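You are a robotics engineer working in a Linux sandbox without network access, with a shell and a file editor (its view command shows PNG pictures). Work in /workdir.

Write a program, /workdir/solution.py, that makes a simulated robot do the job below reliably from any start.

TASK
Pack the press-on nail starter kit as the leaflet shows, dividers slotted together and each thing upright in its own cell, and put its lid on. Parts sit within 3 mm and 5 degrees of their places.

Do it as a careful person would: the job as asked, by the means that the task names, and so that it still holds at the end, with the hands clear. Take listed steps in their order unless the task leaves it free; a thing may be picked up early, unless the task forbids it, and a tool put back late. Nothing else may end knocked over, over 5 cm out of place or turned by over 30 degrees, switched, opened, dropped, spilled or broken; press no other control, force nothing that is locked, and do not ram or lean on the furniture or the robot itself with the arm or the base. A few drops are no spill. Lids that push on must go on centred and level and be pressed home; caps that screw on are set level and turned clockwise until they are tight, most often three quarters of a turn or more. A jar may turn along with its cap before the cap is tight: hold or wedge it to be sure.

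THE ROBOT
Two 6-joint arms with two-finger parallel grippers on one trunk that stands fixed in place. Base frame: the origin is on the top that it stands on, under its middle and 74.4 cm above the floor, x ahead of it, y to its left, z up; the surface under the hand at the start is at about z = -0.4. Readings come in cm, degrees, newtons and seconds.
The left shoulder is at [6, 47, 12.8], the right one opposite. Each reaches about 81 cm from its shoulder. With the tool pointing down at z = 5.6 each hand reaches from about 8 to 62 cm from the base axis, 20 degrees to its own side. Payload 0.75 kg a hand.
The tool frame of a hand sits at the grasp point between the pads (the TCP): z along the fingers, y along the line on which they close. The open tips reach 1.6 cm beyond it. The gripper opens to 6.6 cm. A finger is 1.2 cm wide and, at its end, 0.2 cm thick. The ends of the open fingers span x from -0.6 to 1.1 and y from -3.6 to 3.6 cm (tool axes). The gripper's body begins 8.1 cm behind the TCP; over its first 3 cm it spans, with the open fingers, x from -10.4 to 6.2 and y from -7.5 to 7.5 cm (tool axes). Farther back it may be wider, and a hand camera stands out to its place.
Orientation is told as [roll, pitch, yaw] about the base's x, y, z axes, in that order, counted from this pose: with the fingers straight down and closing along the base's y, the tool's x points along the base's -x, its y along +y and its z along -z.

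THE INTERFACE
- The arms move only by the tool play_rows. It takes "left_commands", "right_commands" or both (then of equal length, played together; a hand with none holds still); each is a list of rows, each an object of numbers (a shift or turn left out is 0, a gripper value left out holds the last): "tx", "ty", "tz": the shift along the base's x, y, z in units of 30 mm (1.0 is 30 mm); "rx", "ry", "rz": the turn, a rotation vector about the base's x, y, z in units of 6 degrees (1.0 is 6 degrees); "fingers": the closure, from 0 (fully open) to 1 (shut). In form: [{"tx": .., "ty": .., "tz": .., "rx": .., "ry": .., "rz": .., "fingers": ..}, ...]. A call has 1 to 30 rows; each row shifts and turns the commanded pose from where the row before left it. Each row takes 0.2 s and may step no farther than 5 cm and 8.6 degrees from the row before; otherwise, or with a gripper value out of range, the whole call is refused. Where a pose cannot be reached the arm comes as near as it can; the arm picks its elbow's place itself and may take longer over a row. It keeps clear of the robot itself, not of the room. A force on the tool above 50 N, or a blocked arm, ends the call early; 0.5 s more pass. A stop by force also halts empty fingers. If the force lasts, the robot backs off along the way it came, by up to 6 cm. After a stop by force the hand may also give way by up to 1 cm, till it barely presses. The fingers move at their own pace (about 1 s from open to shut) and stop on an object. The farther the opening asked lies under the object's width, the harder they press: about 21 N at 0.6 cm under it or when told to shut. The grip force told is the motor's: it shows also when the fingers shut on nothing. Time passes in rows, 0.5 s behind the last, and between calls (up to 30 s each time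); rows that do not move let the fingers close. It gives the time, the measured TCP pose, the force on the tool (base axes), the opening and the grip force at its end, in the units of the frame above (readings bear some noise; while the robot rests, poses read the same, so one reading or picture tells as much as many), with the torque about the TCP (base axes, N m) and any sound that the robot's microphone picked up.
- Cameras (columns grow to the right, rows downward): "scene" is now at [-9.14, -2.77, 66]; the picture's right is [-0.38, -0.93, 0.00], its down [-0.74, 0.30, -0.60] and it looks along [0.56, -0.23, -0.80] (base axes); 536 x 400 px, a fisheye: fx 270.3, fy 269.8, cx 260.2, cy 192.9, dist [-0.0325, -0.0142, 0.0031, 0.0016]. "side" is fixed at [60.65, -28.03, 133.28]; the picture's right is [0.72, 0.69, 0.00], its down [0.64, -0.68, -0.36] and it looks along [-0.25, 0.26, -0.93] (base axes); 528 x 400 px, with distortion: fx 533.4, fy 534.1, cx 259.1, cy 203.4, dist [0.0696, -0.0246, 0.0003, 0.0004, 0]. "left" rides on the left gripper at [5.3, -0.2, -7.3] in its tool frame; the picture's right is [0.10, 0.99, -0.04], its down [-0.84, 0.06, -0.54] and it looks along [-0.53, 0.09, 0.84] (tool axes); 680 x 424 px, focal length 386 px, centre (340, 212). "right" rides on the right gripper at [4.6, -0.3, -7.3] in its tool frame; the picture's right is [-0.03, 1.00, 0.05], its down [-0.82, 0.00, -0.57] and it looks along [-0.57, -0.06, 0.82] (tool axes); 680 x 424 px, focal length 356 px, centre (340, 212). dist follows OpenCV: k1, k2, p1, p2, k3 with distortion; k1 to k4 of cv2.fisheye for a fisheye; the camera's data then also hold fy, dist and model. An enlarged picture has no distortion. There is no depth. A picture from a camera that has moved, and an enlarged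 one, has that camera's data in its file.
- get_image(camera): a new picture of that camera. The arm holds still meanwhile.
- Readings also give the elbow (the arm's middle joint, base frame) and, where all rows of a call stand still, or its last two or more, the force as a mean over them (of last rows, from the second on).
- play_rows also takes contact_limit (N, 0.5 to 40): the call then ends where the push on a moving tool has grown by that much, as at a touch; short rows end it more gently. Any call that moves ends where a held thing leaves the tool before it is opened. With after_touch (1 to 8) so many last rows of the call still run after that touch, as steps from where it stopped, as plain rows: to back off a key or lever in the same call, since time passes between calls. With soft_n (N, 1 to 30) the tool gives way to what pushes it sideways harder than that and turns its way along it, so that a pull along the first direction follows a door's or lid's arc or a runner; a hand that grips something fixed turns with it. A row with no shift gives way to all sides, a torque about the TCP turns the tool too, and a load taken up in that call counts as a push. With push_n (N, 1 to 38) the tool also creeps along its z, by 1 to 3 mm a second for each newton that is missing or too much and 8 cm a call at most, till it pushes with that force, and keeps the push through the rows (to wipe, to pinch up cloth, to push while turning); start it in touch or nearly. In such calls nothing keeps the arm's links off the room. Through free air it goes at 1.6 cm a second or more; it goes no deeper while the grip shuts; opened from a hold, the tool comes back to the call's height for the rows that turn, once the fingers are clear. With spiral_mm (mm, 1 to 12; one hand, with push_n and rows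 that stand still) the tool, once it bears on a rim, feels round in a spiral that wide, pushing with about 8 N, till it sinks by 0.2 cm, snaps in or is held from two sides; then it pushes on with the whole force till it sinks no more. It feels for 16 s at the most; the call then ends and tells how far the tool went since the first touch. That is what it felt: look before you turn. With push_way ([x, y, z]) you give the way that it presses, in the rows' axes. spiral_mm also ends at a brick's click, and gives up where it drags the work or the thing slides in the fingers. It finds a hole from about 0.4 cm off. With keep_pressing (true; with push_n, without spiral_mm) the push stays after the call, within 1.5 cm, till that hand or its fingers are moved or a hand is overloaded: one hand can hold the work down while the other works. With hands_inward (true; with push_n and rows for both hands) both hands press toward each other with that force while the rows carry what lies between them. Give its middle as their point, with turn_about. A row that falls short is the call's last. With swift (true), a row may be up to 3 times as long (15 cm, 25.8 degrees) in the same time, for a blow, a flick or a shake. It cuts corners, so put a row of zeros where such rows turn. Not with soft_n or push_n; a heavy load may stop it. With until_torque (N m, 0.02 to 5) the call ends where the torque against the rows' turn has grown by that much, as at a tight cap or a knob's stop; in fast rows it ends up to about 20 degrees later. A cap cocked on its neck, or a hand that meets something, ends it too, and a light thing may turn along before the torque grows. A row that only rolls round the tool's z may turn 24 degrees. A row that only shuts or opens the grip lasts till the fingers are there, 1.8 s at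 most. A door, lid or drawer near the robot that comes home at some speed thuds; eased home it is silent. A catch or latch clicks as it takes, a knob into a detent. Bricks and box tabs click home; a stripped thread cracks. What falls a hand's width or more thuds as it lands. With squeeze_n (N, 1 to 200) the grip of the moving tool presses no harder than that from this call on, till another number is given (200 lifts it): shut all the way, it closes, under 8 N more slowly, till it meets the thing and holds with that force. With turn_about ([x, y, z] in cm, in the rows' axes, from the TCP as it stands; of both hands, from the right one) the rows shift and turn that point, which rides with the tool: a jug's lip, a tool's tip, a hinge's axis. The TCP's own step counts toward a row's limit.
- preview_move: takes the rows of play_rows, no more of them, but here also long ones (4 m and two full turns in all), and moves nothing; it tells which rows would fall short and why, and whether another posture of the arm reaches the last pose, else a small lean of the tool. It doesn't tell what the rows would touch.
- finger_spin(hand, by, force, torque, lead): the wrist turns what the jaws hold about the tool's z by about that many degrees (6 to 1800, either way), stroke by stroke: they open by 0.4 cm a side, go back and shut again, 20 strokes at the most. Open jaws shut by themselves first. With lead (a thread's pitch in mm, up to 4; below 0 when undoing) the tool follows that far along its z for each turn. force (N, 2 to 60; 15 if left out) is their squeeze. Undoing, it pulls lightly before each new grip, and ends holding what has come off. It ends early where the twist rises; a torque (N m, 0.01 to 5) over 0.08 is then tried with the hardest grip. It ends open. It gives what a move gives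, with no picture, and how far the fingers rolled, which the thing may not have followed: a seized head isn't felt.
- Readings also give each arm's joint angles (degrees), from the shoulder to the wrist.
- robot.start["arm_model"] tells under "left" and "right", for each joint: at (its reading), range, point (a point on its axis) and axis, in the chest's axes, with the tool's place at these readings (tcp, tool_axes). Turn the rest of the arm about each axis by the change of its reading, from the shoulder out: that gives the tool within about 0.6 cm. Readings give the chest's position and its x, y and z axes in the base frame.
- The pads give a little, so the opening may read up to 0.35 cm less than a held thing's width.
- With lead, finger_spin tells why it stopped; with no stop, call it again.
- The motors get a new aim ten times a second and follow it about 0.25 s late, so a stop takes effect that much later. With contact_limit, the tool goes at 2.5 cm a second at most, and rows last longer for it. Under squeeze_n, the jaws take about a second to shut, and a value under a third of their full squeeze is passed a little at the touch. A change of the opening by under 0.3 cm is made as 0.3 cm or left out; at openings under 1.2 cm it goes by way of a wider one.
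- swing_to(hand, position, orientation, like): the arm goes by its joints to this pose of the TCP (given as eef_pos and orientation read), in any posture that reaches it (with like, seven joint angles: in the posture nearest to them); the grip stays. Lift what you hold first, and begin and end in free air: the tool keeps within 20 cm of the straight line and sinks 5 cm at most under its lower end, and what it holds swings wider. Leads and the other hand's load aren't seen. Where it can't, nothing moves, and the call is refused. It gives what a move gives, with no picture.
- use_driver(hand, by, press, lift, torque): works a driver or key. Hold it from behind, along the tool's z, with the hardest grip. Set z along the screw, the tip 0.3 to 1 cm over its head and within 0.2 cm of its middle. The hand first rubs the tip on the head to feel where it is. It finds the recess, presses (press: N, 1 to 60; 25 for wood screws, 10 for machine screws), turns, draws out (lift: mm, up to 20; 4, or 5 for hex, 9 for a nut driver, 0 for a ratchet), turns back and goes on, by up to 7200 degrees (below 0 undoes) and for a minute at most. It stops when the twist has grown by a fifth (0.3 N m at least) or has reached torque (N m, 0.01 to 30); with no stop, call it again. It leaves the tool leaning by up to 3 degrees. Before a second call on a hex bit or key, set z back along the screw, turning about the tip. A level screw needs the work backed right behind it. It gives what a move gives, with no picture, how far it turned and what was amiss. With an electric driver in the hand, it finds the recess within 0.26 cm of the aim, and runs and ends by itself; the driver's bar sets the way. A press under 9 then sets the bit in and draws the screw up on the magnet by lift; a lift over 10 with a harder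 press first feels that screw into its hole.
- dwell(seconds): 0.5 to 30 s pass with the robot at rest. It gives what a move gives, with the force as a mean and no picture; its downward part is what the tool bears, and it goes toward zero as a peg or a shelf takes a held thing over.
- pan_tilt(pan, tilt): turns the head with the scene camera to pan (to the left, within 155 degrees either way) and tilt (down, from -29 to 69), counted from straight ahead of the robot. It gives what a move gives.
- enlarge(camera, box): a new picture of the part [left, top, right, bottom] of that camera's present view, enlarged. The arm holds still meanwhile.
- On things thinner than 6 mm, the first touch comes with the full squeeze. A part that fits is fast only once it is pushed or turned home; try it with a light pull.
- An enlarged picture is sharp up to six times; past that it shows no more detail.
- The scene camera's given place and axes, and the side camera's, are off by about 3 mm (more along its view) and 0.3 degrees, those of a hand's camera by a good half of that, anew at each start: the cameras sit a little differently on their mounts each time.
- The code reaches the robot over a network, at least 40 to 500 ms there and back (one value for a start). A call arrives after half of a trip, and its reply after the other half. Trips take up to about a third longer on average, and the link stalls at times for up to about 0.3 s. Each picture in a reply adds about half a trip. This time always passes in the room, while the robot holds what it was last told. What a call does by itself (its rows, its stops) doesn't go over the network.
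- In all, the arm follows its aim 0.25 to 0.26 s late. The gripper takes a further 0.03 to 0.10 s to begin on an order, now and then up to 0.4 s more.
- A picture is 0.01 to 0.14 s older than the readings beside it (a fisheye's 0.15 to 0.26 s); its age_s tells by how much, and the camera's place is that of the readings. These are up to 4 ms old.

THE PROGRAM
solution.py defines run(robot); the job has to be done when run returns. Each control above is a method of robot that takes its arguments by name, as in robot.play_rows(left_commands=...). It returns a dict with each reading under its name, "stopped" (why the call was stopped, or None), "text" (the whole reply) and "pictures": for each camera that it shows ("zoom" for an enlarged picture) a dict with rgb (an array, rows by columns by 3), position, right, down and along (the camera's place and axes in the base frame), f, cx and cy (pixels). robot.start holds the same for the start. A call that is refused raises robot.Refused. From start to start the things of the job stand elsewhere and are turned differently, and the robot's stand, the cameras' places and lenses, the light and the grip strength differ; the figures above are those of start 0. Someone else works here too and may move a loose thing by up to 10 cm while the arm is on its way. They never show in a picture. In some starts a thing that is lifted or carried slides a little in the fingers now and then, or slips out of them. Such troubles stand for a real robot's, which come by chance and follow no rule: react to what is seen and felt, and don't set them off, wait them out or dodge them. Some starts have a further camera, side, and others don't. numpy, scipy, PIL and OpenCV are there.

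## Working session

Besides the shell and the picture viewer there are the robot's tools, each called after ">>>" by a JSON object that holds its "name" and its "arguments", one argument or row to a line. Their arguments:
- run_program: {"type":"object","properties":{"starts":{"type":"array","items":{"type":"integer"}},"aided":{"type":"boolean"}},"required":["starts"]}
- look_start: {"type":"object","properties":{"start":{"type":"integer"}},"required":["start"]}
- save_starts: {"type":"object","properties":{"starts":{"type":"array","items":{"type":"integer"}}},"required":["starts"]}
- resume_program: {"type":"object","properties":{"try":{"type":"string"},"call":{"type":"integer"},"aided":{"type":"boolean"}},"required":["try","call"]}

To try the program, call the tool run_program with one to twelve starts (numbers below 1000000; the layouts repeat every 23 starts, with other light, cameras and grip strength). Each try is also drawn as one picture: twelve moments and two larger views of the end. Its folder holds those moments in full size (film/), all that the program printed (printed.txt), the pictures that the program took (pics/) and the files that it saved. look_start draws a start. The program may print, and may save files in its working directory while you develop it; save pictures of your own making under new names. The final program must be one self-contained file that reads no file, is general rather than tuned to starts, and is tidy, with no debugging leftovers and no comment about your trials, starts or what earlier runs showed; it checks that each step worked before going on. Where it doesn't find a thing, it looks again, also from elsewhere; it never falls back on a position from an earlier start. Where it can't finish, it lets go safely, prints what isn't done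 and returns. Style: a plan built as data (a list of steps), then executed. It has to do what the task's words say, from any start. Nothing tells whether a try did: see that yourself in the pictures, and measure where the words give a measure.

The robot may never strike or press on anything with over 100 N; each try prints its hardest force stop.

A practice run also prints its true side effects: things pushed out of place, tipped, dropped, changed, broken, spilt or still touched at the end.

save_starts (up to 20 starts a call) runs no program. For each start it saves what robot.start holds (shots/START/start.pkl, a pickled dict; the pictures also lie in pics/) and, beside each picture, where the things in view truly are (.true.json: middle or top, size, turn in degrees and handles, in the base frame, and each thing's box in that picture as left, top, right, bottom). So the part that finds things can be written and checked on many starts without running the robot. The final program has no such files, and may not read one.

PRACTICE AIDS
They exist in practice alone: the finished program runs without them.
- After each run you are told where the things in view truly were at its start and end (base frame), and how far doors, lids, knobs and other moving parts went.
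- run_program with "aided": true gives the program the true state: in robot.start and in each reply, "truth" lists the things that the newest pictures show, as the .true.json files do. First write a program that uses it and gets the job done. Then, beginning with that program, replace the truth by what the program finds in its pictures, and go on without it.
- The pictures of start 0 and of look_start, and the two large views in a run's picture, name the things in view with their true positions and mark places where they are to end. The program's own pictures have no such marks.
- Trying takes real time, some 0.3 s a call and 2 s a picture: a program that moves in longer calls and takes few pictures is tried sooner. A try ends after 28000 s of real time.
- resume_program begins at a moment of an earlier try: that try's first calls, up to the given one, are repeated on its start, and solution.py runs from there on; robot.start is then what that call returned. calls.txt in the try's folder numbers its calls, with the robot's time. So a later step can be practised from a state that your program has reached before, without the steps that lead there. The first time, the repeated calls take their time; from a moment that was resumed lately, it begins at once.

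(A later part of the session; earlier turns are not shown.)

```bash
cd /workdir && wc -l src/*.py && cat src/10_geometry.py src/20_shapes.py
```

```text
  128 src/10_geometry.py
  141 src/20_shapes.py
  256 src/30_vision.py
  278 src/35_survey.py
  272 src/40_arm.py
  130 src/45_plan.py
  434 src/50_job.py
  112 src/dbg.py
   23 src/ex2.py
   23 src/ex3.py
   55 src/ex4.py
   31 src/ex5.py
   12 src/ex6.py
   28 src/ex_base.py
 1923 total
"""Packs the press-on nail starter kit.

Every part has a shape model whose edges are fitted to the pictures of the head
and hand cameras. The same fits calibrate the arms, whose readings are off by
millimetres and degrees. Lengths are in cm, angles in radians, poses are 4x4.
"""
import copy
import itertools
from collections import namedtuple

import cv2
import numpy as np
from scipy import ndimage
from scipy.linalg import block_diag
from scipy.optimize import linear_sum_assignment
from scipy.spatial import ConvexHull
from scipy.spatial.transform import Rotation

DEG = np.pi / 180
UP = np.array([0.0, 0.0, 1.0])


# ---------------------------------------------------------------- geometry

def twist(d):
    """The pose given by a shift d[:3] and a rotation vector d[3:]."""
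    pose = np.eye(4)
    pose[:3, :3] = cv2.Rodrigues(np.array(d[3:6], float))[0]
    pose[:3, 3] = d[:3]
    return pose


def untwist(pose):
    return np.r_[pose[:3, 3], Rotation.from_matrix(pose[:3, :3]).as_rotvec()]


def at(x=0.0, y=0.0, z=0.0, yaw=0.0):
    return twist([x, y, z, 0, 0, yaw])


def inverse(pose):
    out = np.eye(4)
    out[:3, :3] = pose[:3, :3].T
    out[:3, 3] = -pose[:3, :3].T @ pose[:3, 3]
    return out


def apply(pose, points):
    return np.asarray(points, float) @ pose[:3, :3].T + pose[:3, 3]


def yaw_of(pose):
    return np.arctan2(pose[1, 0], pose[0, 0])


def wrap(angle, period=2 * np.pi):
    return (angle + period / 2) % period - period / 2


def norm(v):
    return np.sqrt(np.sum(np.square(v), axis=-1))


def unit(v):
    return v / np.maximum(norm(v), 1e-9)[..., None]


class Shape:
    """A union of convex solids, each given as (corner points, material)."""

    def __init__(self, solids, scale=1.0):
        self.solids = [np.array(points, float) * scale for points, _ in solids]
        self.materials = [material for _, material in solids]
        self.points = np.vstack(self.solids)
        planes, edges, first = [], [], 0
        for k, points in enumerate(self.solids):
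            hull = ConvexHull(points)
            faces, face = np.unique(hull.equations.round(4) + 0.0, axis=0, return_inverse=True)
            planes.append(faces)
            for i, simplex in enumerate(hull.simplices):
                for corner, j in enumerate(hull.neighbors[i]):
                    if i < j and face[i] != face[j]:
                        edges.append((first + np.delete(simplex, corner), faces[face[[i, j]], :3], k))
            first += len(points)
        most = max(map(len, planes))
        self.planes = np.array([np.vstack([p] + [p[:1]] * (most - len(p))) for p in planes])
        self.ends, self.normals, self.owner = (np.array(column) for column in zip(*edges))
        self.low, self.high = self.points.min(0), self.points.max(0)
        self.middle = (self.low + self.high) / 2
        self.radius = norm(self.points - self.middle).max()

    def cast(self, origin, rays):
        """Distance, solid and surface normal of each ray's first hit."""
        slope = np.einsum("nk,spk->nsp", rays, self.planes[..., :3], optimize=True) + 1e-12
        reach = -(self.planes[..., :3] @ origin + self.planes[..., 3]) / slope
        entries = np.where(slope < 0, reach, -np.inf)
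        enter, leave = entries.max(2), np.where(slope > 0, reach, np.inf).min(2)
        enter = np.where((enter < leave) & (enter > 0), enter, np.inf)
        rows, solid = np.arange(len(rays)), enter.argmin(1)
        return enter[rows, solid], solid, self.planes[solid, entries[rows, solid].argmax(1), :3]

    def distance(self, points):
        """How far each point lies outside the shape, at the least."""
        beyond = np.einsum("nk,spk->nsp", points, self.planes[..., :3], optimize=True)
        return (beyond + self.planes[..., 3]).max(2).min(1)


class Body:
    """A frame, with or without a shape, that may ride on a parent."""

    def __init__(self, pose, shape=None, parent=None, name=""):
        self.pose, self.shape, self.parent, self.name = pose, shape, parent, name

    def world(self):
        return self.parent.world() @ self.pose if self.parent else self.pose

    def place(self, world):
        self.pose = inverse(self.parent.world()) @ world if self.parent else world

    def attach(self, parent):
        world, self.parent = self.world(), parent
        self.place(world)

    def rides_on(self, other):
        return self is other or (self.parent is not None and self.parent.rides_on(other))

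    def middle(self):
        return apply(self.world(), self.shape.middle)


# ---------------------------------------------------------------- the kit

# The kit's sizes are nominal; all are multiplied by one scale that is measured on the box.
COLOURS = {
    "pink": (224, 163, 178), "rib": (205, 185, 177), "cream": (228, 225, 214), "plum": (130, 80, 112),
    "rose": (238, 195, 207), "ribbon": (155, 84, 122), "red": (200, 62, 66), "yellow": (222, 190, 62),
    "orange": (232, 122, 66), "green": (70, 136, 76), "black": (54, 52, 51), "blue": (66, 98, 178),
    "teal": (58, 154, 154), "purple": (122, 70, 152), "paper": (235, 235, 230), "print": (178, 135, 140),
    "card": (230, 224, 209), "wine": (125, 78, 104), "coral": (215, 72, 76), "azure": (72, 108, 196),
    "finger": (40, 38, 38),
}
FLOOR, RIM, PITCH, TRAY = 0.4, 6.6, 4.6, 0.6
SIDES = (1, -1)


def block(x, y, z, material=None):
    return list(itertools.product(x, y, z)), material


def walls(x, y, inner_x, inner_y, z, material):
    return ([block((-x, x), (s * inner_y, s * y), z, material) for s in SIDES]
            + [block((s * inner_x, s * x), (-inner_y, inner_y), z, material) for s in SIDES])


def prism(outline, y, material):
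    return [(x, side, z) for x, z in outline for side in y], material


def turned(outline, material):
    return [(r * np.cos(a), r * np.sin(a), z) for r, z in outline for a in np.arange(20) * np.pi / 10], material


def box_solids():
    solids = walls(9.5, 4.9, 9.1, 4.5, (0, 6.58), "pink") + [block((-9.1, 9.1), (-4.5, 4.5), (0, FLOOR), "pink")]
    rib = [(0.185, FLOOR), (0.585, FLOOR), (0.585, 3.58), (0.37, 3.58), (0.185, 3.0)]
    for s, t in itertools.product(SIDES, SIDES):
        solids += [prism([(k * PITCH + s * a, z) for a, z in rib], (t * 4.1, t * 4.5), "rib") for k in (-1, 0, 1)]
        solids.append(([(t * x, s * a, z) for a, z in rib for x in (8.7, 9.1)], "rib"))
    return solids


def long_divider_solids():
    def flank(slot, s):
        return [(slot + s * 0.19, 1.55), (slot + s * 0.19, 2.86), (slot + s * 0.32, 3.18)]
    outlines = [flank(0, s) + flank(s * PITCH, -s) for s in SIDES]
    outlines += [flank(s * PITCH, s) + [(s * 9.02, 1.55), (s * 9.02, 3.18)] for s in SIDES]
    outlines.append(itertools.product((-9.02, 9.02), (0, 1.55)))
    return [prism(outline, (-0.125, 0.125), "wine") for outline in outlines]


def short_divider_solids():
    return ([block((-4.42, 4.42), (-0.125, 0.125), (1.62, 3.17), "card")]
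            + [block((s * 0.19, s * 4.42), (-0.125, 0.125), (0, 1.62), "card") for s in SIDES])


def tier_solids():
    return (walls(9.5, 4.9, 9.1, 4.5, (0.45, 3.05), "cream") + walls(9.1, 4.5, 8.4, 2.76, (0.8, 1.44), "plum")
            + [block((-9.0, 9.0), (-4.4, 4.4), (0, 0.8), "cream"),
               block((-0.7, 0.7), (-4.5, 4.5), (0.8, 3.05), "plum")])


def lid_solids():
    wing = [(0.78, 0.6), (3.1, 1.41), (3.5, 1.1)]
    return ([block((-9.9, 9.9), (-5.3, 5.3), (0, 2.1), "rose"),
             block((-9.9, 9.9), (-0.9, 0.9), (2.1, 2.12), "ribbon"),
             block((-0.9, 0.9), (-5.3, 5.3), (2.1, 2.12), "ribbon"),
             block((-0.78, 0.78), (-0.91, 0.91), (2.1, 3.82), "ribbon")]
            + [([(s * x, t * y, z) for x, y in wing for t in SIDES for z in (2.1, 3.2)], "ribbon") for s in SIDES])


def on_leaflet(spots, lift=0.0):
    """Points on the leaning leaflet, from places on its sheet of 1000 by 750."""
    flat = [((u - 500) * 0.0406, -lift, (750 - v) * 0.0387) for u, v in spots]
    return apply(twist([0, 0, 0, -29.5 * DEG, 0, 0]), flat)


def leaflet_solids():
    sheet = list(itertools.product((0, 1000), (0, 750)))
    box = np.array([(68, 133), (238, 174), (234, 215), (214, 286), (44, 246), (44, 208)])
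    drawings = [box + panel for panel in ((0, 0), (240, 0), (480, 0), (720, 0), (0, 219))]
    drawings += [[(177, 535), (372, 578), (368, 630), (342, 724), (152, 678), (147, 634)],
                 list(itertools.product((588, 893), (553, 725)))]
    return ([(np.vstack([on_leaflet(sheet), on_leaflet(sheet, -0.1)]), "paper")]
            + [(np.vstack([on_leaflet(d), on_leaflet(d, 0.01)]), "print") for d in drawings])


# Where the fingertips' middle is on a part, the yaw of the pads' plane, and the width there.
Grip = namedtuple("Grip", "x z yaw width")
# turns: how often the part looks the same in a full turn; 0 if it is round.
Kind = namedtuple("Kind", "solids turns grips")


def bottle(colour, body, cap):
    solids = [turned([(body, 0), (body, 2.67), (0.75, 3.27)], colour), turned([(cap, 3.27), (cap, 5.44)], colour)]
    return Kind(solids, 0, [Grip(0, 4.1, 0, 2 * cap)])


def case(colour):
    solids = walls(3.7, 2.6, 3.2, 2.1, (0, 1.87), colour) + [block((-3.2, 3.2), (-2.1, 2.1), (0, 1.46), "cream")]
    nail = [(0.65, 1), (1, 0.65), (0.92, -0.15), (0.52, -0.66), (0.05, -1)]
    for (x, size), y in itertools.product(zip(np.arange(-2, 3) * 1.25, (1, 0.83, 0.87, 0.83, 0.71)), (-1.04, 1.04)):
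        outline = [(x + s * u * 0.62 * size, y + v * size) for u, v in nail for s in SIDES]
        solids.append(([(*spot, z) for spot in outline for z in (1.46, 1.55)], colour))
    return Kind(solids, 1, [Grip(0, 1.0, 0, 5.2)])


SHORT_DIVIDER = Kind(short_divider_solids(), 2, [Grip(x, 1.7, 0, 0.24) for x in (-2.2, -1.6, 1.6, 2.2)])
KINDS = {
    "leaflet": Kind(leaflet_solids(), 1, []),
    "box": Kind(box_solids(), 2, []),
    "lid": Kind(lid_solids(), 2, [Grip(0, 2.5, 0, 1.82)]),
    "upper tier": Kind(tier_solids(), 2, [Grip(0, 1.6, 90 * DEG, 1.4)]),
    "red case": case("coral"),
    "blue case": case("azure"),
    "long divider": Kind(long_divider_solids(), 2, [Grip(x, 1.4, 0, 0.24) for x in (-3.0, -1.6, 1.6, 3.0)]),
    "buffer block": Kind([block((-1.38, 1.38), (-1.38, 1.38), (0, 5.43), "orange")], 4, [Grip(0, 3.9, 0, 2.8)]),
    "glue": bottle("red", 1.45, 0.68),
    "oil": bottle("yellow", 1.52, 0.78),
    "lotion": bottle("green", 1.65, 0.87),
    "base coat": bottle("black", 1.54, 0.72),
    "top coat": bottle("blue", 1.54, 0.72),
    "remover": bottle("teal", 1.64, 0.77),
    "glitter": bottle("purple", 1.42, 0.88),
    "short divider 1": SHORT_DIVIDER,
    "short divider 2": SHORT_DIVIDER,
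    "short divider 3": SHORT_DIVIDER,
}


class Part(Body):
    """A thing of the kit. Its origin is in the middle of its foot, x along its length."""

    def __init__(self, name, scale):
        super().__init__(np.eye(4), name=name)
        self.kind = KINDS[name]
        self.resize(scale)

    def resize(self, scale):
        self.scale, self.shape = scale, Shape(self.kind.solids, scale)
```

```bash
cd /workdir && cat src/30_vision.py src/35_survey.py
```

```text
# ---------------------------------------------------------------- edge fitting

# From log RGB to (brightness, red against green, yellow against blue). Differences
# of these do not depend on a camera's exposure or colour cast.
TONE = np.array([[0.3, 0.3, 0.3], [0.71, -0.71, 0.0], [0.41, 0.41, -0.82]], np.float32)
SIDE_SHADE = 0.35
PIXEL_NOISE = 1.5
MAP_CORNER, MAP_SIZE, MAP_CELL = np.array([0.0, -52.0]), np.array([74.0, 104.0]), 0.5


def tone(rgb):
    return np.log(np.asarray(rgb, np.float32) + 12) @ TONE.T


class View(Body):
    """A pinhole picture together with the frame of its camera."""

    def __init__(self, picture):
        pose = at(*picture["position"])
        axes = np.array([picture["right"], picture["down"], picture["along"]]).T
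        pose[:3, :3] = Rotation.from_matrix(axes).as_matrix()
        super().__init__(pose)
        self.f, self.centre = picture["f"], np.array([picture["cx"], picture["cy"]]) - 0.5
        self.rgb = cv2.GaussianBlur(picture["rgb"].astype(np.float32), (0, 0), 0.7)
        self.size = np.array(self.rgb.shape[1::-1])
        self.clear = np.ones(self.rgb.shape[:2], np.float32)

    def project(self, points):
        local = apply(inverse(self.world()), points)
        return local[..., :2] / np.maximum(local[..., 2:], 0.2) * self.f + self.centre

    def rays(self, pixels):
        flat = (pixels - self.centre) / self.f
        return unit(np.concatenate([flat, np.ones_like(flat[..., :1])], -1)) @ self.world()[:3, :3].T

    def on_plane(self, pixels, z):
        eye, rays = self.world()[:3, 3], self.rays(pixels)
        return eye + rays * (z - eye[2]) / np.minimum(rays[..., 2:], -0.05)

    def hide(self, points, margin):
        """Marks what lies behind the hull of these points as not to be used."""
        hull = cv2.convexHull(np.clip(self.project(points), -2e4, 2e4).astype(np.int32))
        cv2.fillConvexPoly(self.clear, hull, 0)
        cv2.polylines(self.clear, [hull], True, 0, 2 * int(margin) + 1)


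def lookup(image, pixels):
    """Bilinear samples of an image at an array of pixels; 0 outside it."""
    flat = pixels.reshape(-1, 2).astype(np.float32)
    grid = np.resize(flat, (len(flat) // 1000 + 1, 1000, 2))
    values = cv2.remap(image, grid, None, cv2.INTER_LINEAR)
    return values.reshape(-1, *image.shape[2:])[:len(flat)].reshape(*pixels.shape[:-1], *image.shape[2:])


Edges = namedtuple("Edges", "body edge local along step")


def edge_points(view, body, spacing):
    """Evenly spread points on the outlines and sharp creases of a body's solids."""
    shape, pose = body.shape, body.world()
    eye = apply(inverse(pose), view.world()[:3, 3])
    a, b = shape.points[shape.ends[:, 0]], shape.points[shape.ends[:, 1]]
    facing = (np.einsum("efk,ek->ef", shape.normals, eye - a) > 0).sum(1)
    sharp = (shape.normals[:, 0] * shape.normals[:, 1]).sum(1) < 0.45
    length = norm(b - a) * ((facing == 1) | ((facing == 2) & sharp))
    length *= norm(np.cross(unit(b - a), unit(eye - a)))
    total = np.cumsum(length)
    gap = spacing * norm(eye - shape.middle) / view.f
    marks = np.arange(gap / 2, total[-1], gap)
    edge = np.searchsorted(total, marks)
    share = ((total[edge] - marks) / length[edge])[:, None]
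    return edge, b[edge] + (a - b)[edge] * share, unit(b - a)[edge]


def across(view, points, along):
    """Pixels of points on edges, and the edges' normals in the picture."""
    pixels = view.project(points)
    tangent = unit(view.project(points + 0.01 * along) - pixels)
    return pixels, tangent[:, ::-1] * [1, -1]


def agreement(seen, step):
    """0 to 1: how well a seen step of tone matches the expected one, whose brightness is a bit uncertain."""
    light = np.clip(seen[..., 0], step[..., 0] - 0.08, step[..., 0] + 0.08)
    size, wanted = norm(seen), np.sqrt(light ** 2 + step[..., 1] ** 2 + step[..., 2] ** 2)
    along = seen[..., 0] * light + seen[..., 1] * step[..., 1] + seen[..., 2] * step[..., 2]
    return (np.maximum(along, 0) / (wanted + 1e-6)) ** 2 / (size ** 2 + (0.03 + 0.2 * wanted) ** 2)


class Scene:
    """What stands on the table, and the tones in which each material shows on top and at the side."""

    def __init__(self):
        self.bodies = []
        self.table = -0.5
        self.tones = {material: tone(rgb) - [[0, 0, 0], [SIDE_SHADE, 0, 0]] for material, rgb in COLOURS.items()}
        self.ground = None

    def ground_tone(self, points):
        cells = np.clip((points[:, :2] - MAP_CORNER) / MAP_CELL, 0, np.array(self.ground.shape[1::-1]) - 1)
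        return lookup(self.ground, cells)

    def render(self, view, pixels, bodies):
        """Distance and expected tone at these pixels."""
        eye, rays = view.world()[:3, 3], view.rays(pixels)
        depth = np.full(len(rays), np.inf)
        tones = self.ground_tone(view.on_plane(pixels, self.table))
        for body in bodies:
            near = np.flatnonzero(norm(np.cross(rays, body.middle() - eye)) < body.shape.radius)
            if len(near):
                pose = body.world()
                reach, solid, normal = body.shape.cast(apply(inverse(pose), eye), rays[near] @ pose[:3, :3])
                hit = reach < depth[near]
                top, side = np.stack([self.tones[m] for m in body.shape.materials], 1)[:, solid[hit]]
                level = np.maximum(normal[hit] @ pose[2, :3], 0)[:, None]
                depth[near[hit]], tones[near[hit]] = reach[hit], side + (top - side) * level
        return depth, tones

    def edges(self, view, body, spacing=5.0):
        """The body's edge points that show in a view, with the step of tone across each."""
        edge, local, along = edge_points(view, body, spacing)
        pose = body.world()
        points = apply(pose, local)
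        pixels, normal = across(view, points, along @ pose[:3, :3].T)
        keep = np.flatnonzero(lookup(view.clear, pixels) > 0.99)
        sides = np.vstack([pixels[keep] - 1.3 * normal[keep], pixels[keep] + 1.3 * normal[keep]])
        bodies = self.bodies + [body] * (body not in self.bodies)
        depth, tones = self.render(view, sides, bodies)
        beyond = depth.reshape(2, -1) - norm(points[keep] - view.world()[:3, 3])
        step = tones[len(keep):] - tones[:len(keep)]
        shows = (np.abs(beyond).min(0) < 0.5) & (beyond.min(0) > -0.8) & (norm(step) > 0.1)
        keep = keep[shows]
        return Edges(body, edge[keep], local[keep], along[keep], step[shows])


def placed(view, edges):
    pose = edges.body.world()
    points = apply(pose, edges.local)
    return (points, *across(view, points, edges.along @ pose[:3, :3].T))


def match(view, edges, reach):
    """For each edge point: the best pixel within reach along its normal, the normal, a score."""
    _, pixels, normal = placed(view, edges)
    offsets = np.arange(-int(reach) - 3, int(reach) + 4)
    line = pixels[:, None] + normal[:, None] * offsets[:, None]
    aside = (normal[:, ::-1] * [1.5, -1.5])[:, None]
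    rgb = (lookup(view.rgb, line - aside) + lookup(view.rgb, line) + lookup(view.rgb, line + aside)) / 3
    clear = np.minimum(lookup(view.clear, line - aside), lookup(view.clear, line + aside)) > 0.99
    tones = tone(rgb)
    change = rgb[:, 2:] - rgb[:, :-2]
    slope = norm(change - 0.5 * change.mean(2, keepdims=True))
    left, mid, right = slope[:, :-2], slope[:, 1:-1], slope[:, 2:]
    score = agreement(tones[:, 4:] - tones[:, :-4], edges.step[:, None])
    score *= (mid >= left) & (mid > right) & clear[:, 4:] & clear[:, :-4]
    place = offsets[2:-2] + np.clip(0.5 * (right - left) / np.maximum(2 * mid - left - right, 1e-6), -1, 1)
    best = np.arange(len(pixels)), (score * np.exp(-(place / (reach + 0.5)) ** 2)).argmax(1)
    return pixels + normal * place[best][:, None], normal, score[best]


def support(view, edges, within=1.5):
    """0 to 1 for each edge point: how clearly the picture shows it where it is expected."""
    if not len(edges.local):
        return np.zeros(0)
    found, _, score = match(view, edges, within)
    return score * (norm(found - placed(view, edges)[1]) < within)


def clarity(scene, views, bodies):
    """The mean support of these bodies' edges in these views; middling if none is in sight."""
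    return np.mean(np.hstack([0.4] * 5 + [support(view, scene.edges(view, body), 2) for view in views for body in bodies]))


def spread(body, shift, height, tilt, yaw):
    """A covariance in the body's own axes, from spreads that are told in the room's."""
    axes = block_diag(*[body.world()[:3, :3]] * 2)
    return axes.T @ np.diag(np.maximum([shift, shift, height, tilt, tilt, yaw], 1e-4) ** 2) @ axes


def fit(scene, sights, free, reaches=(8, 5, 3, 2), priors=None):
    """Moves the free bodies until the models' edges lie on those in the pictures.

    sights lists (view, body) pairs; free gives for each body the covariance of its pose about
    its prior, along and about its own axes. Returns the covariances after the fit.
    """
    priors = {body: body.pose for body in free} | (priors or {})
    normal_matrix = stiffness = np.linalg.inv(block_diag(*free.values()))
    for turn, reach in enumerate(reaches):
        if turn % 2 == 0:
            seen = [(view, scene.edges(view, body)) for view, body in sights]
        matches = [(view, edges, *match(view, edges, reach)) for view, edges in seen if len(edges.local)]
        for width in (0.7 * reach, 0.5 * reach, 0.35 * reach):
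            normal_matrix = stiffness.copy()
            pull = stiffness @ np.concatenate([untwist(inverse(body.pose) @ priors[body]) for body in free])
            for view, edges, found, normal, score in matches:
                points, pixels, _ = placed(view, edges)
                camera = view.world()
                inward = -((pixels - view.centre) * normal).sum(1, keepdims=True)
                gradient = np.hstack([view.f * normal, inward]) @ camera[:3, :3].T
                gradient /= ((points - camera[:3, 3]) @ camera[:3, 2])[:, None]
                columns = []
                for body in free:
                    sign, pose = edges.body.rides_on(body) - view.rides_on(body), body.world()
                    columns += [sign * gradient @ pose[:3, :3],
                                sign * np.cross(points - pose[:3, 3], gradient) @ pose[:3, :3]]
                jacobian = np.hstack(columns)
                miss = ((found - pixels) * normal).sum(1)
                weight = score / (1 + (miss / width) ** 2) ** 2 / PIXEL_NOISE ** 2
                normal_matrix += jacobian.T @ (jacobian * weight[:, None])
                pull += jacobian.T @ (weight * miss)
            for body, step in zip(free, np.linalg.solve(normal_matrix, pull).reshape(-1, 6)):
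                body.pose = body.pose @ twist(step)
    covariance = np.linalg.inv(normal_matrix)
    return {body: covariance[6 * k:6 * k + 6, 6 * k:6 * k + 6] for k, body in enumerate(free)}


def slopes(view, blur):
    """The change of tone to the right and downward at each pixel, scaled to a step's height."""
    tones = cv2.GaussianBlur(tone(view.rgb), (0, 0), blur)
    clear = cv2.erode(view.clear, np.ones((2 * int(blur) + 3,) * 2, np.uint8), borderValue=0)
    down, right = np.gradient(tones, axis=(0, 1))
    return np.stack([right, down], 2) * (2.8 * blur * clear)[..., None, None]


def edge_scores(slope_map, pixels, normal, step):
    """Mean agreement of edge points with a picture, for each of several sets of pixels."""
    spots = np.rint(pixels).astype(int)
    height, width = slope_map.shape[:2]
    there = slope_map[np.clip(spots[..., 1], 0, height - 1), np.clip(spots[..., 0], 0, width - 1)]
    normal = normal.astype(np.float32)
    return agreement(there[:, :, 0] * normal[:, :1] + there[:, :, 1] * normal[:, 1:], step).mean(1)


def square_grid(reach, pitch):
    line = pitch * np.arange(-int(reach / pitch), int(reach / pitch) + 1)
    return np.stack(np.meshgrid(line, line), -1).reshape(-1, 2)


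def swivel(scene, view, bodies, angle):
    """Turns a hand camera's tool, by up to an angle, to where the bodies' edges agree best."""
    slope_map = slopes(view, 2.5)
    seen = [scene.edges(view, body, 12) for body in bodies]
    _, pixels, normal = (np.vstack(column) for column in zip(*[placed(view, edges) for edges in seen]))
    step = np.vstack([edges.step for edges in seen])
    shifts = square_grid(angle * view.f, 4)
    best = (0, np.zeros(3))
    for roll in np.unique(square_grid(angle, 1.5 * DEG)) if len(step) else []:
        spin = at(yaw=roll)[:2, :2]
        rolled = (pixels - view.centre) @ spin.T + view.centre
        scores = edge_scores(slope_map, rolled + shifts[:, None], normal @ spin.T, step)
        if scores.max() > best[0]:
            right, down = shifts[scores.argmax()] / view.f
            best = (scores.max(), [0.9 * down, -0.9 * right, -roll])
    view.parent.pose = view.world() @ twist([0, 0, 0, *best[1]]) @ inverse(view.pose)


# ---------------------------------------------------------------- finding things

# The least presence at which a part counts as found.
PRESENT = 0.17
# The plates and turrets of the arms, and the foot and post of the head camera.
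STANDS = Shape([block((-18, 17), (s * 35.5, s * 58), (-0.5, 0.5)) for s in SIDES]
               + [block((-2, 14), (s * 39, s * 55), (0, 16)) for s in SIDES]
               + [block((-5, 5), (-5, 5), (-0.5, 2)), prism([(-3, 0), (3, 0), (-5, 50), (-10, 50)], (-3, 3), None)])


class Head:
    """The head camera. It stays still, so all its pictures share one frame and one colour balance."""

    def __init__(self, robot, pan, tilt):
        self.robot = robot
        robot.pan_tilt(pan=pan, tilt=tilt)
        self.lens = robot.get_image(camera="scene")["pictures"]["scene"]
        self.reference = None

    def enlarged(self, points):
        lens = self.lens
        local = (np.asarray(points) - lens["position"]) @ np.array([lens["right"], lens["down"], lens["along"]]).T
        matrix = np.array([[lens["f"], 0, lens["cx"]], [0, lens["fy"], lens["cy"]], [0, 0, 1]])
        pixels = cv2.fisheye.distortPoints((local[:, :2] / local[:, 2:])[None], matrix, np.array(lens["dist"]))[0]
        size = np.array(lens["rgb"].shape[1::-1])
        half = np.clip(np.ptp(pixels, axis=0).max() / 2 + 4, 32, size.min() / 2)
        middle = np.clip((pixels.min(0) + pixels.max(0)) / 2, half, size - half)
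        box = [int(edge) for edge in np.r_[middle - half, middle + half]]
        return self.robot.enlarge(camera="scene", box=box)["pictures"]["zoom"]

    def zoom(self, points):
        """A view that shows these points as large as it can."""
        return self.balanced(View(self.enlarged(points)))

    def balanced(self, view):
        """The view, with the exposure and colour balance of the last panorama."""
        pixels = square_grid(250, 10) + view.size / 2
        there = self.reference.project(view.on_plane(pixels, 0))
        known = lookup(self.reference.clear, there) > 0.99
        if known.any():
            view.rgb *= np.median((lookup(self.reference.rgb, there) / (lookup(view.rgb, pixels) + 0.1))[known], 0)
        return view

    def panorama(self):
        """One sharp view of the whole work area, balanced so that the leaflet's paper is white."""
        tiles = [block((2, 72), (-46, 46), (0, 26))[0]]
        tiles += [block(x, y, (0, 4))[0] for x in ((6, 37), (35, 76)) for y in ((-44, -15), (-16, 15), (14, 44))]
        view = stitch([self.enlarged(tile) for tile in tiles])
        (left, top), (right, bottom) = np.maximum(view.project([(58, 20, 26), (48, -25, 6)]), 0).astype(int)
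        rgb = view.rgb[top:bottom, left:right].reshape(-1, 3)
        view.rgb *= COLOURS["paper"] / np.median(rgb[rgb.sum(1) >= np.percentile(rgb.sum(1), 70)], 0)
        self.reference = copy.deepcopy(view)
        for solid in STANDS.solids:
            view.hide(solid, 2)
        return view


def stitch(pictures, f=800):
    """Joins enlarged pictures into one; the first must cover the others."""
    canvas = {**pictures[0], "f": f, "cx": 0.5, "cy": 0.5}
    corners = View(canvas).project([(2, -47, 0), (2, 47, 0), (72, 0, 28)])
    origin, size = corners.min(0), np.ptp(corners, axis=0).astype(int)
    layers = []
    for picture in pictures:
        ratio, rgb = f / picture["f"], picture["rgb"].astype(np.float32)
        warp = np.c_[np.eye(2) * ratio, -origin - ratio * (np.array([picture["cx"], picture["cy"]]) - 0.5)]
        layers.append((cv2.warpAffine(rgb, warp, size, borderMode=cv2.BORDER_REPLICATE),
                       cv2.warpAffine(np.ones(rgb.shape[:2]), warp, size) > 0.99))
    whole = layers[0][0].copy()
    for rgb, covered in layers[1:]:
        whole[covered] = rgb[covered] * np.median((layers[0][0][covered] + 1) / (rgb[covered] + 1), 0)
    return View({**canvas, "rgb": whole, "cx": 0.5 - origin[0], "cy": 0.5 - origin[1]})


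def likeness(seen, wanted):
    """0 to 1: how alike two tones are. Hue counts most, then saturation, then brightness."""
    saturation, hue = norm(wanted[..., 1:]), unit(wanted[..., 1:])
    miss = seen - wanted
    paler = (miss[..., 1:] * hue).sum(-1) / (0.05 + 0.28 * saturation)
    off_hue = (miss[..., 1] * hue[..., 1] - miss[..., 2] * hue[..., 0]) / (0.05 + 0.12 * saturation)
    return np.exp(-0.5 * ((miss[..., 0] / 0.35) ** 2 + paler ** 2 + off_hue ** 2))


def map_pixels(view, z, cell=MAP_CELL):
    """Where the cells of a level map at height z are in a view. Rows run along y, columns along x."""
    x, y = (np.arange(low, low + size, cell) for low, size in zip(MAP_CORNER, MAP_SIZE))
    return view.project(np.stack(np.meshgrid(x, y, [z]), -1)[:, :, 0])


def uncovered(view, bodies, margin=1):
    """The view's clear pixels that none of the bodies covers."""
    other = copy.copy(view)
    other.clear = view.clear.copy()
    for body in bodies:
        other.hide(apply(body.world(), body.shape.points), margin)
    return other.clear


def map_ground(scene, view):
    """Notes the tone of the table and trays, as the background of the things on them."""
    pixels = np.clip(map_pixels(view, scene.table), 0, view.size - 1)
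    rgb = np.clip(lookup(view.rgb, pixels), 0, 255).astype(np.uint8)
    covered = lookup(uncovered(view, scene.bodies, 4), pixels) < 0.99
    scene.ground = tone(cv2.medianBlur(cv2.inpaint(rgb, covered.astype(np.uint8), 3, cv2.INPAINT_NS), 13))


def shown_pixels(scene, view, body):
    """Sample pixels at which a view should show the body, their expected tones, and the share not hidden."""
    corners = view.project(apply(body.world(), body.shape.points))
    pixels = corners.min(0) + (square_grid(0.5, 0.03) + 0.5) * np.ptp(corners, axis=0)
    own, tones = scene.render(view, pixels, [body])
    others, _ = scene.render(view, pixels, [other for other in scene.bodies if other is not body])
    shown = (own < others) & (lookup(view.clear, pixels) > 0.99)
    return pixels[shown], tones[shown], shown.sum() / max(np.isfinite(own).sum(), 1)


def learn_tones(scene, view, body):
    """Notes how the body's materials look in today's light."""
    pixels, _, _ = shown_pixels(scene, view, body)
    pose = body.world()
    _, solid, normal = body.shape.cast(apply(inverse(pose), view.world()[:3, 3]), view.rays(pixels) @ pose[:3, :3])
    seen, materials = tone(lookup(view.rgb, pixels)), np.array(body.shape.materials)[solid]
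    for material, face in itertools.product(set(materials), (0, 1)):
        chosen = (materials == material) & ((normal @ pose[2, :3] < 0.5) == face)
        if chosen.sum() >= 12:
            scene.tones[material][face] += 0.7 * (np.median(seen[chosen], 0) - scene.tones[material][face])


def presence(scene, view, body):
    """0 to 1: how well a head view shows the body where it is thought to be, in outline and colour."""
    pixels, tones, _ = shown_pixels(scene, view, body)
    edges = scene.edges(view, body, 3)
    if len(pixels) < 5 or len(edges.local) < 10:
        return 0.0
    weight, normal = support(view, edges), placed(view, edges)[2]
    both_ways = np.linalg.det(normal.T * weight @ normal) / np.linalg.det(normal.T @ normal + np.eye(2))
    return np.sqrt(abs(both_ways) * likeness(tone(lookup(view.rgb, pixels)), tones).mean())


def ground_level(scene, view, body):
    """The height of what a body stands on: the table, or a tray, which is paler."""
    points = apply(body.world(), body.shape.points)[:, :2].astype(np.float32)
    middle, size, angle = cv2.minAreaRect(points)
    corners = cv2.boxPoints((middle, np.add(size, 1.2), angle))
    ring = np.linspace(corners, np.roll(corners, 1, 0), 15).reshape(-1, 2)
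    pixels = view.project(np.c_[ring, np.full(len(ring), scene.table + TRAY / 2)])
    pixels = pixels[lookup(uncovered(view, scene.bodies + [body]), pixels) > 0.99]
    wood = np.median(scene.ground[44:164, 10:26].reshape(-1, 3), 0)[1:]
    on_tray = len(pixels) and np.mean(tone(lookup(view.rgb, pixels))[:, 1:] @ wood < 0.65 * wood @ wood) > 0.35
    return scene.table + TRAY * body.scale * bool(on_tray)


def patch_score(chart, cell, half, yaw):
    """How much a rectangle of these half sizes stands out at each place of a map."""
    grid = square_grid(norm(half) + 2.5, cell)
    side = round(len(grid) ** 0.5)
    ahead, aside = (np.abs(grid @ at(yaw=yaw)[:2, :2]) - half).T.reshape(2, side, side)
    inside = (ahead <= 0) & (aside <= 0)
    around = ((ahead > 0) & (ahead < 2.5) & (aside <= 0)) | ((ahead <= 0) & (aside > 0.2) & (aside < 0.5))
    return cv2.filter2D(chart, -1, (inside - 0.6 * around) / inside.sum(), borderType=cv2.BORDER_CONSTANT)


def pattern_score(scene, view, chart, cell, z, body):
    """How much each place of a map of tones at height z looks like the body does where it is now."""
    grid = square_grid(1.3 * body.shape.radius, cell) + body.pose[:2, 3]
    side = round(len(grid) ** 0.5)
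    depth, wanted = scene.render(view, view.project(np.c_[grid, np.full(len(grid), z)]), [body])
    weight = (np.isfinite(depth) / np.isfinite(depth).sum()).reshape(side, side)
    wanted_mean = weight.ravel() @ wanted
    wanted = cv2.GaussianBlur((wanted - wanted_mean).reshape(side, side, 3) * (weight > 0)[..., None], (0, 0), 0.7)
    wanted -= np.tensordot(weight, wanted)
    mean = cv2.filter2D(chart, -1, weight)
    variance = cv2.filter2D(norm(chart) ** 2, -1, weight) - norm(mean) ** 2
    shared = sum(cv2.filter2D(chart[..., k], -1, weight * wanted[..., k]) for k in range(3))
    return 2 * shared / (variance + np.sum(weight * norm(wanted) ** 2)) * likeness(mean, wanted_mean) ** 0.15


def guesses(scene, view, part, stance, yaws):
    """Likely poses of a part in this stance, best first: by its pattern, colour or thin bright top."""
    size = np.ptp(apply(stance, part.shape.points), axis=0)
    faint = part.kind is SHORT_DIVIDER and size[1] < 1
    half, tones = np.maximum(size[:2] / 2, 0.14 if faint else 0.5), tone(view.rgb)
    free = uncovered(view, [body for body in scene.bodies if body is not part])
    if len(set(part.shape.materials)) > 1:
        cell, z, count = part.shape.radius / 18, scene.table + 0.7 * size[2], 4
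        pixels = map_pixels(view, z, cell)
        chart = lookup(cv2.GaussianBlur(tones, (0, 0), 6 * cell), pixels)
        samples = [Body(at(40, 0, scene.table, yaw) @ stance, part.shape) for yaw in yaws]
        scores = (pattern_score(scene, view, chart, cell, z, sample) * lookup(free, pixels) for sample in samples)
    else:
        marks = likeness(tones, np.average(scene.tones[part.shape.materials[0]], 0, (size[1], size[2] / 2)))
        cell, foot, count = min(half[1], 0.25), scene.table + TRAY, 4
        chart = np.mean([lookup(marks * free, map_pixels(view, foot + share * size[2], cell))
                         for share in (0.25, 0.5, 0.75)], 0, np.float32)
        if faint:
            ridge = cv2.morphologyEx(np.log(view.rgb.min(2) + 12), cv2.MORPH_TOPHAT, np.ones((7, 7)))
            chart *= np.minimum(lookup(ridge * free, map_pixels(view, foot + size[2], cell)) / 0.12, 1)
            count = 10
        scores = (patch_score(chart, cell, half, yaw) for yaw in yaws)
    best = best_yaw = 0
    for yaw, score in zip(yaws, scores):
        best, best_yaw = np.maximum(best, score), np.where(score > best, yaw, best_yaw)
    for _ in range(count):
        row, column = np.unravel_index(best.argmax(), best.shape)
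        yaw = float(best_yaw[row, column])
        yield at(*(MAP_CORNER + cell * np.array([column, row])), scene.table + TRAY / 2, yaw) @ stance
        cv2.ellipse(best, ((float(column), float(row)), 2.4 * half / cell, yaw / DEG), 0, -1)


def settle(scene, view, part, reach, turns):
    """Brings a part from a rough place to where its edges agree best with a head view."""
    start, middle = part.world(), part.middle()
    pixels_per_cm = view.f / norm(middle - view.world()[:3, 3])
    pitch = max(reach * pixels_per_cm / 8, 1)
    slope_map, shifts = slopes(view, 0.6 * pitch), square_grid(reach * pixels_per_cm, pitch)
    best = (0, start)
    for yaw in turns:
        part.place(at(*middle, yaw) @ at(*-middle) @ start)
        edges = scene.edges(view, part, 3 + part.shape.radius)
        if len(edges.local) > 5:
            _, pixels, normal = placed(view, edges)
            scores = edge_scores(slope_map, pixels + shifts[:, None], normal, edges.step)
            if scores.max() > best[0]:
                there = view.on_plane(view.project(middle) + shifts[scores.argmax()], middle[2])
                best = (scores.max(), at(*there - middle) @ part.world())
    part.place(best[1])
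    fit(scene, [(view, part)], {part: spread(part, 2, 0.04 * part.shape.radius, 0, 0.2)}, np.linspace(2 * pitch + 1, 2, 4))


def stances(part, fallen):
    """Poses in which a part can rest, with the middle of its footprint at the origin."""
    poses = [twist([0, 0, 0, s * np.pi / 2, 0, 0]) for s in SIDES] if fallen else [np.eye(4)]
    spans = [apply(pose, part.shape.points) for pose in poses]
    return [at(*-(span.min(0) + span.max(0))[:2] / 2, -span[:, 2].min()) @ pose for pose, span in zip(poses, spans)]


def set_height(view, part, level):
    """Slides a part along the line of sight until it rests at this level. Returns the change of distance."""
    eye, foot = view.world()[:3, 3], apply(part.pose, part.shape.points)[:, 2].min()
    ratio = (eye[2] - level) / (eye[2] - foot)
    part.pose = at(*(ratio - 1) * (np.r_[part.middle()[:2], foot] - eye)) @ part.pose
    return ratio


def find(scene, view, part, fallen=False):
    """Looks for a part all over a head view. Leaves it at the best place and returns its presence."""
    thin = part.shape.high[1] < 0.5 and not fallen
    turns = {0: 1, 4: 2}.get(part.kind.turns, 1) if fallen else part.kind.turns
    step = (3 if thin else 10) * DEG
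    yaws = np.arange(-np.pi, 2 * np.pi / turns - np.pi, step) if turns else [0]
    trials = step * np.arange(-5, 5, 0.5) if part.kind.turns == 4 else step * np.arange(-1.5, 2, 0.5)
    best = (0.0, part.pose)
    for stance in stances(part, fallen):
        for part.pose in guesses(scene, view, part, stance, yaws):
            settle(scene, view, part, (0.3 if thin else 1.2) + 0.1 * part.shape.radius, trials if turns else [0])
            best = max(best, (presence(scene, view, part), part.pose), key=lambda entry: entry[0])
            if best[0] > 0.5:
                break
    part.pose = best[1]
    return best[0]


def find_leaflet(scene, view, leaflet):
    leaflet.pose = next(guesses(scene, view, leaflet, np.eye(4), np.arange(-135, -44, 5) * DEG))
    settle(scene, view, leaflet, 6, np.arange(-10, 11, 2.5) * DEG)
    fit(scene, [(view, leaflet)], {leaflet: spread(leaflet, 4, 3, 0.5 * DEG, 0.1)}, (12, 8, 6, 4, 3, 2))
    return support(view, scene.edges(view, leaflet), 2.5).mean()


def size_up(scene, view, part):
    """Gives a part the size at which, looking the same, it stands on the table."""
    fit(scene, [(view, part)], {part: spread(part, 3, 3, 0, 0.1)}, (5, 3, 2, 2))
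    eye = view.world()[:3, 3]
    ratio = (eye[2] - scene.table) / (eye[2] - part.pose[2, 3])
    part.pose = at(*(ratio - 1) * (part.pose[:3, 3] - eye)) @ part.pose
    part.resize(part.scale * ratio)
```

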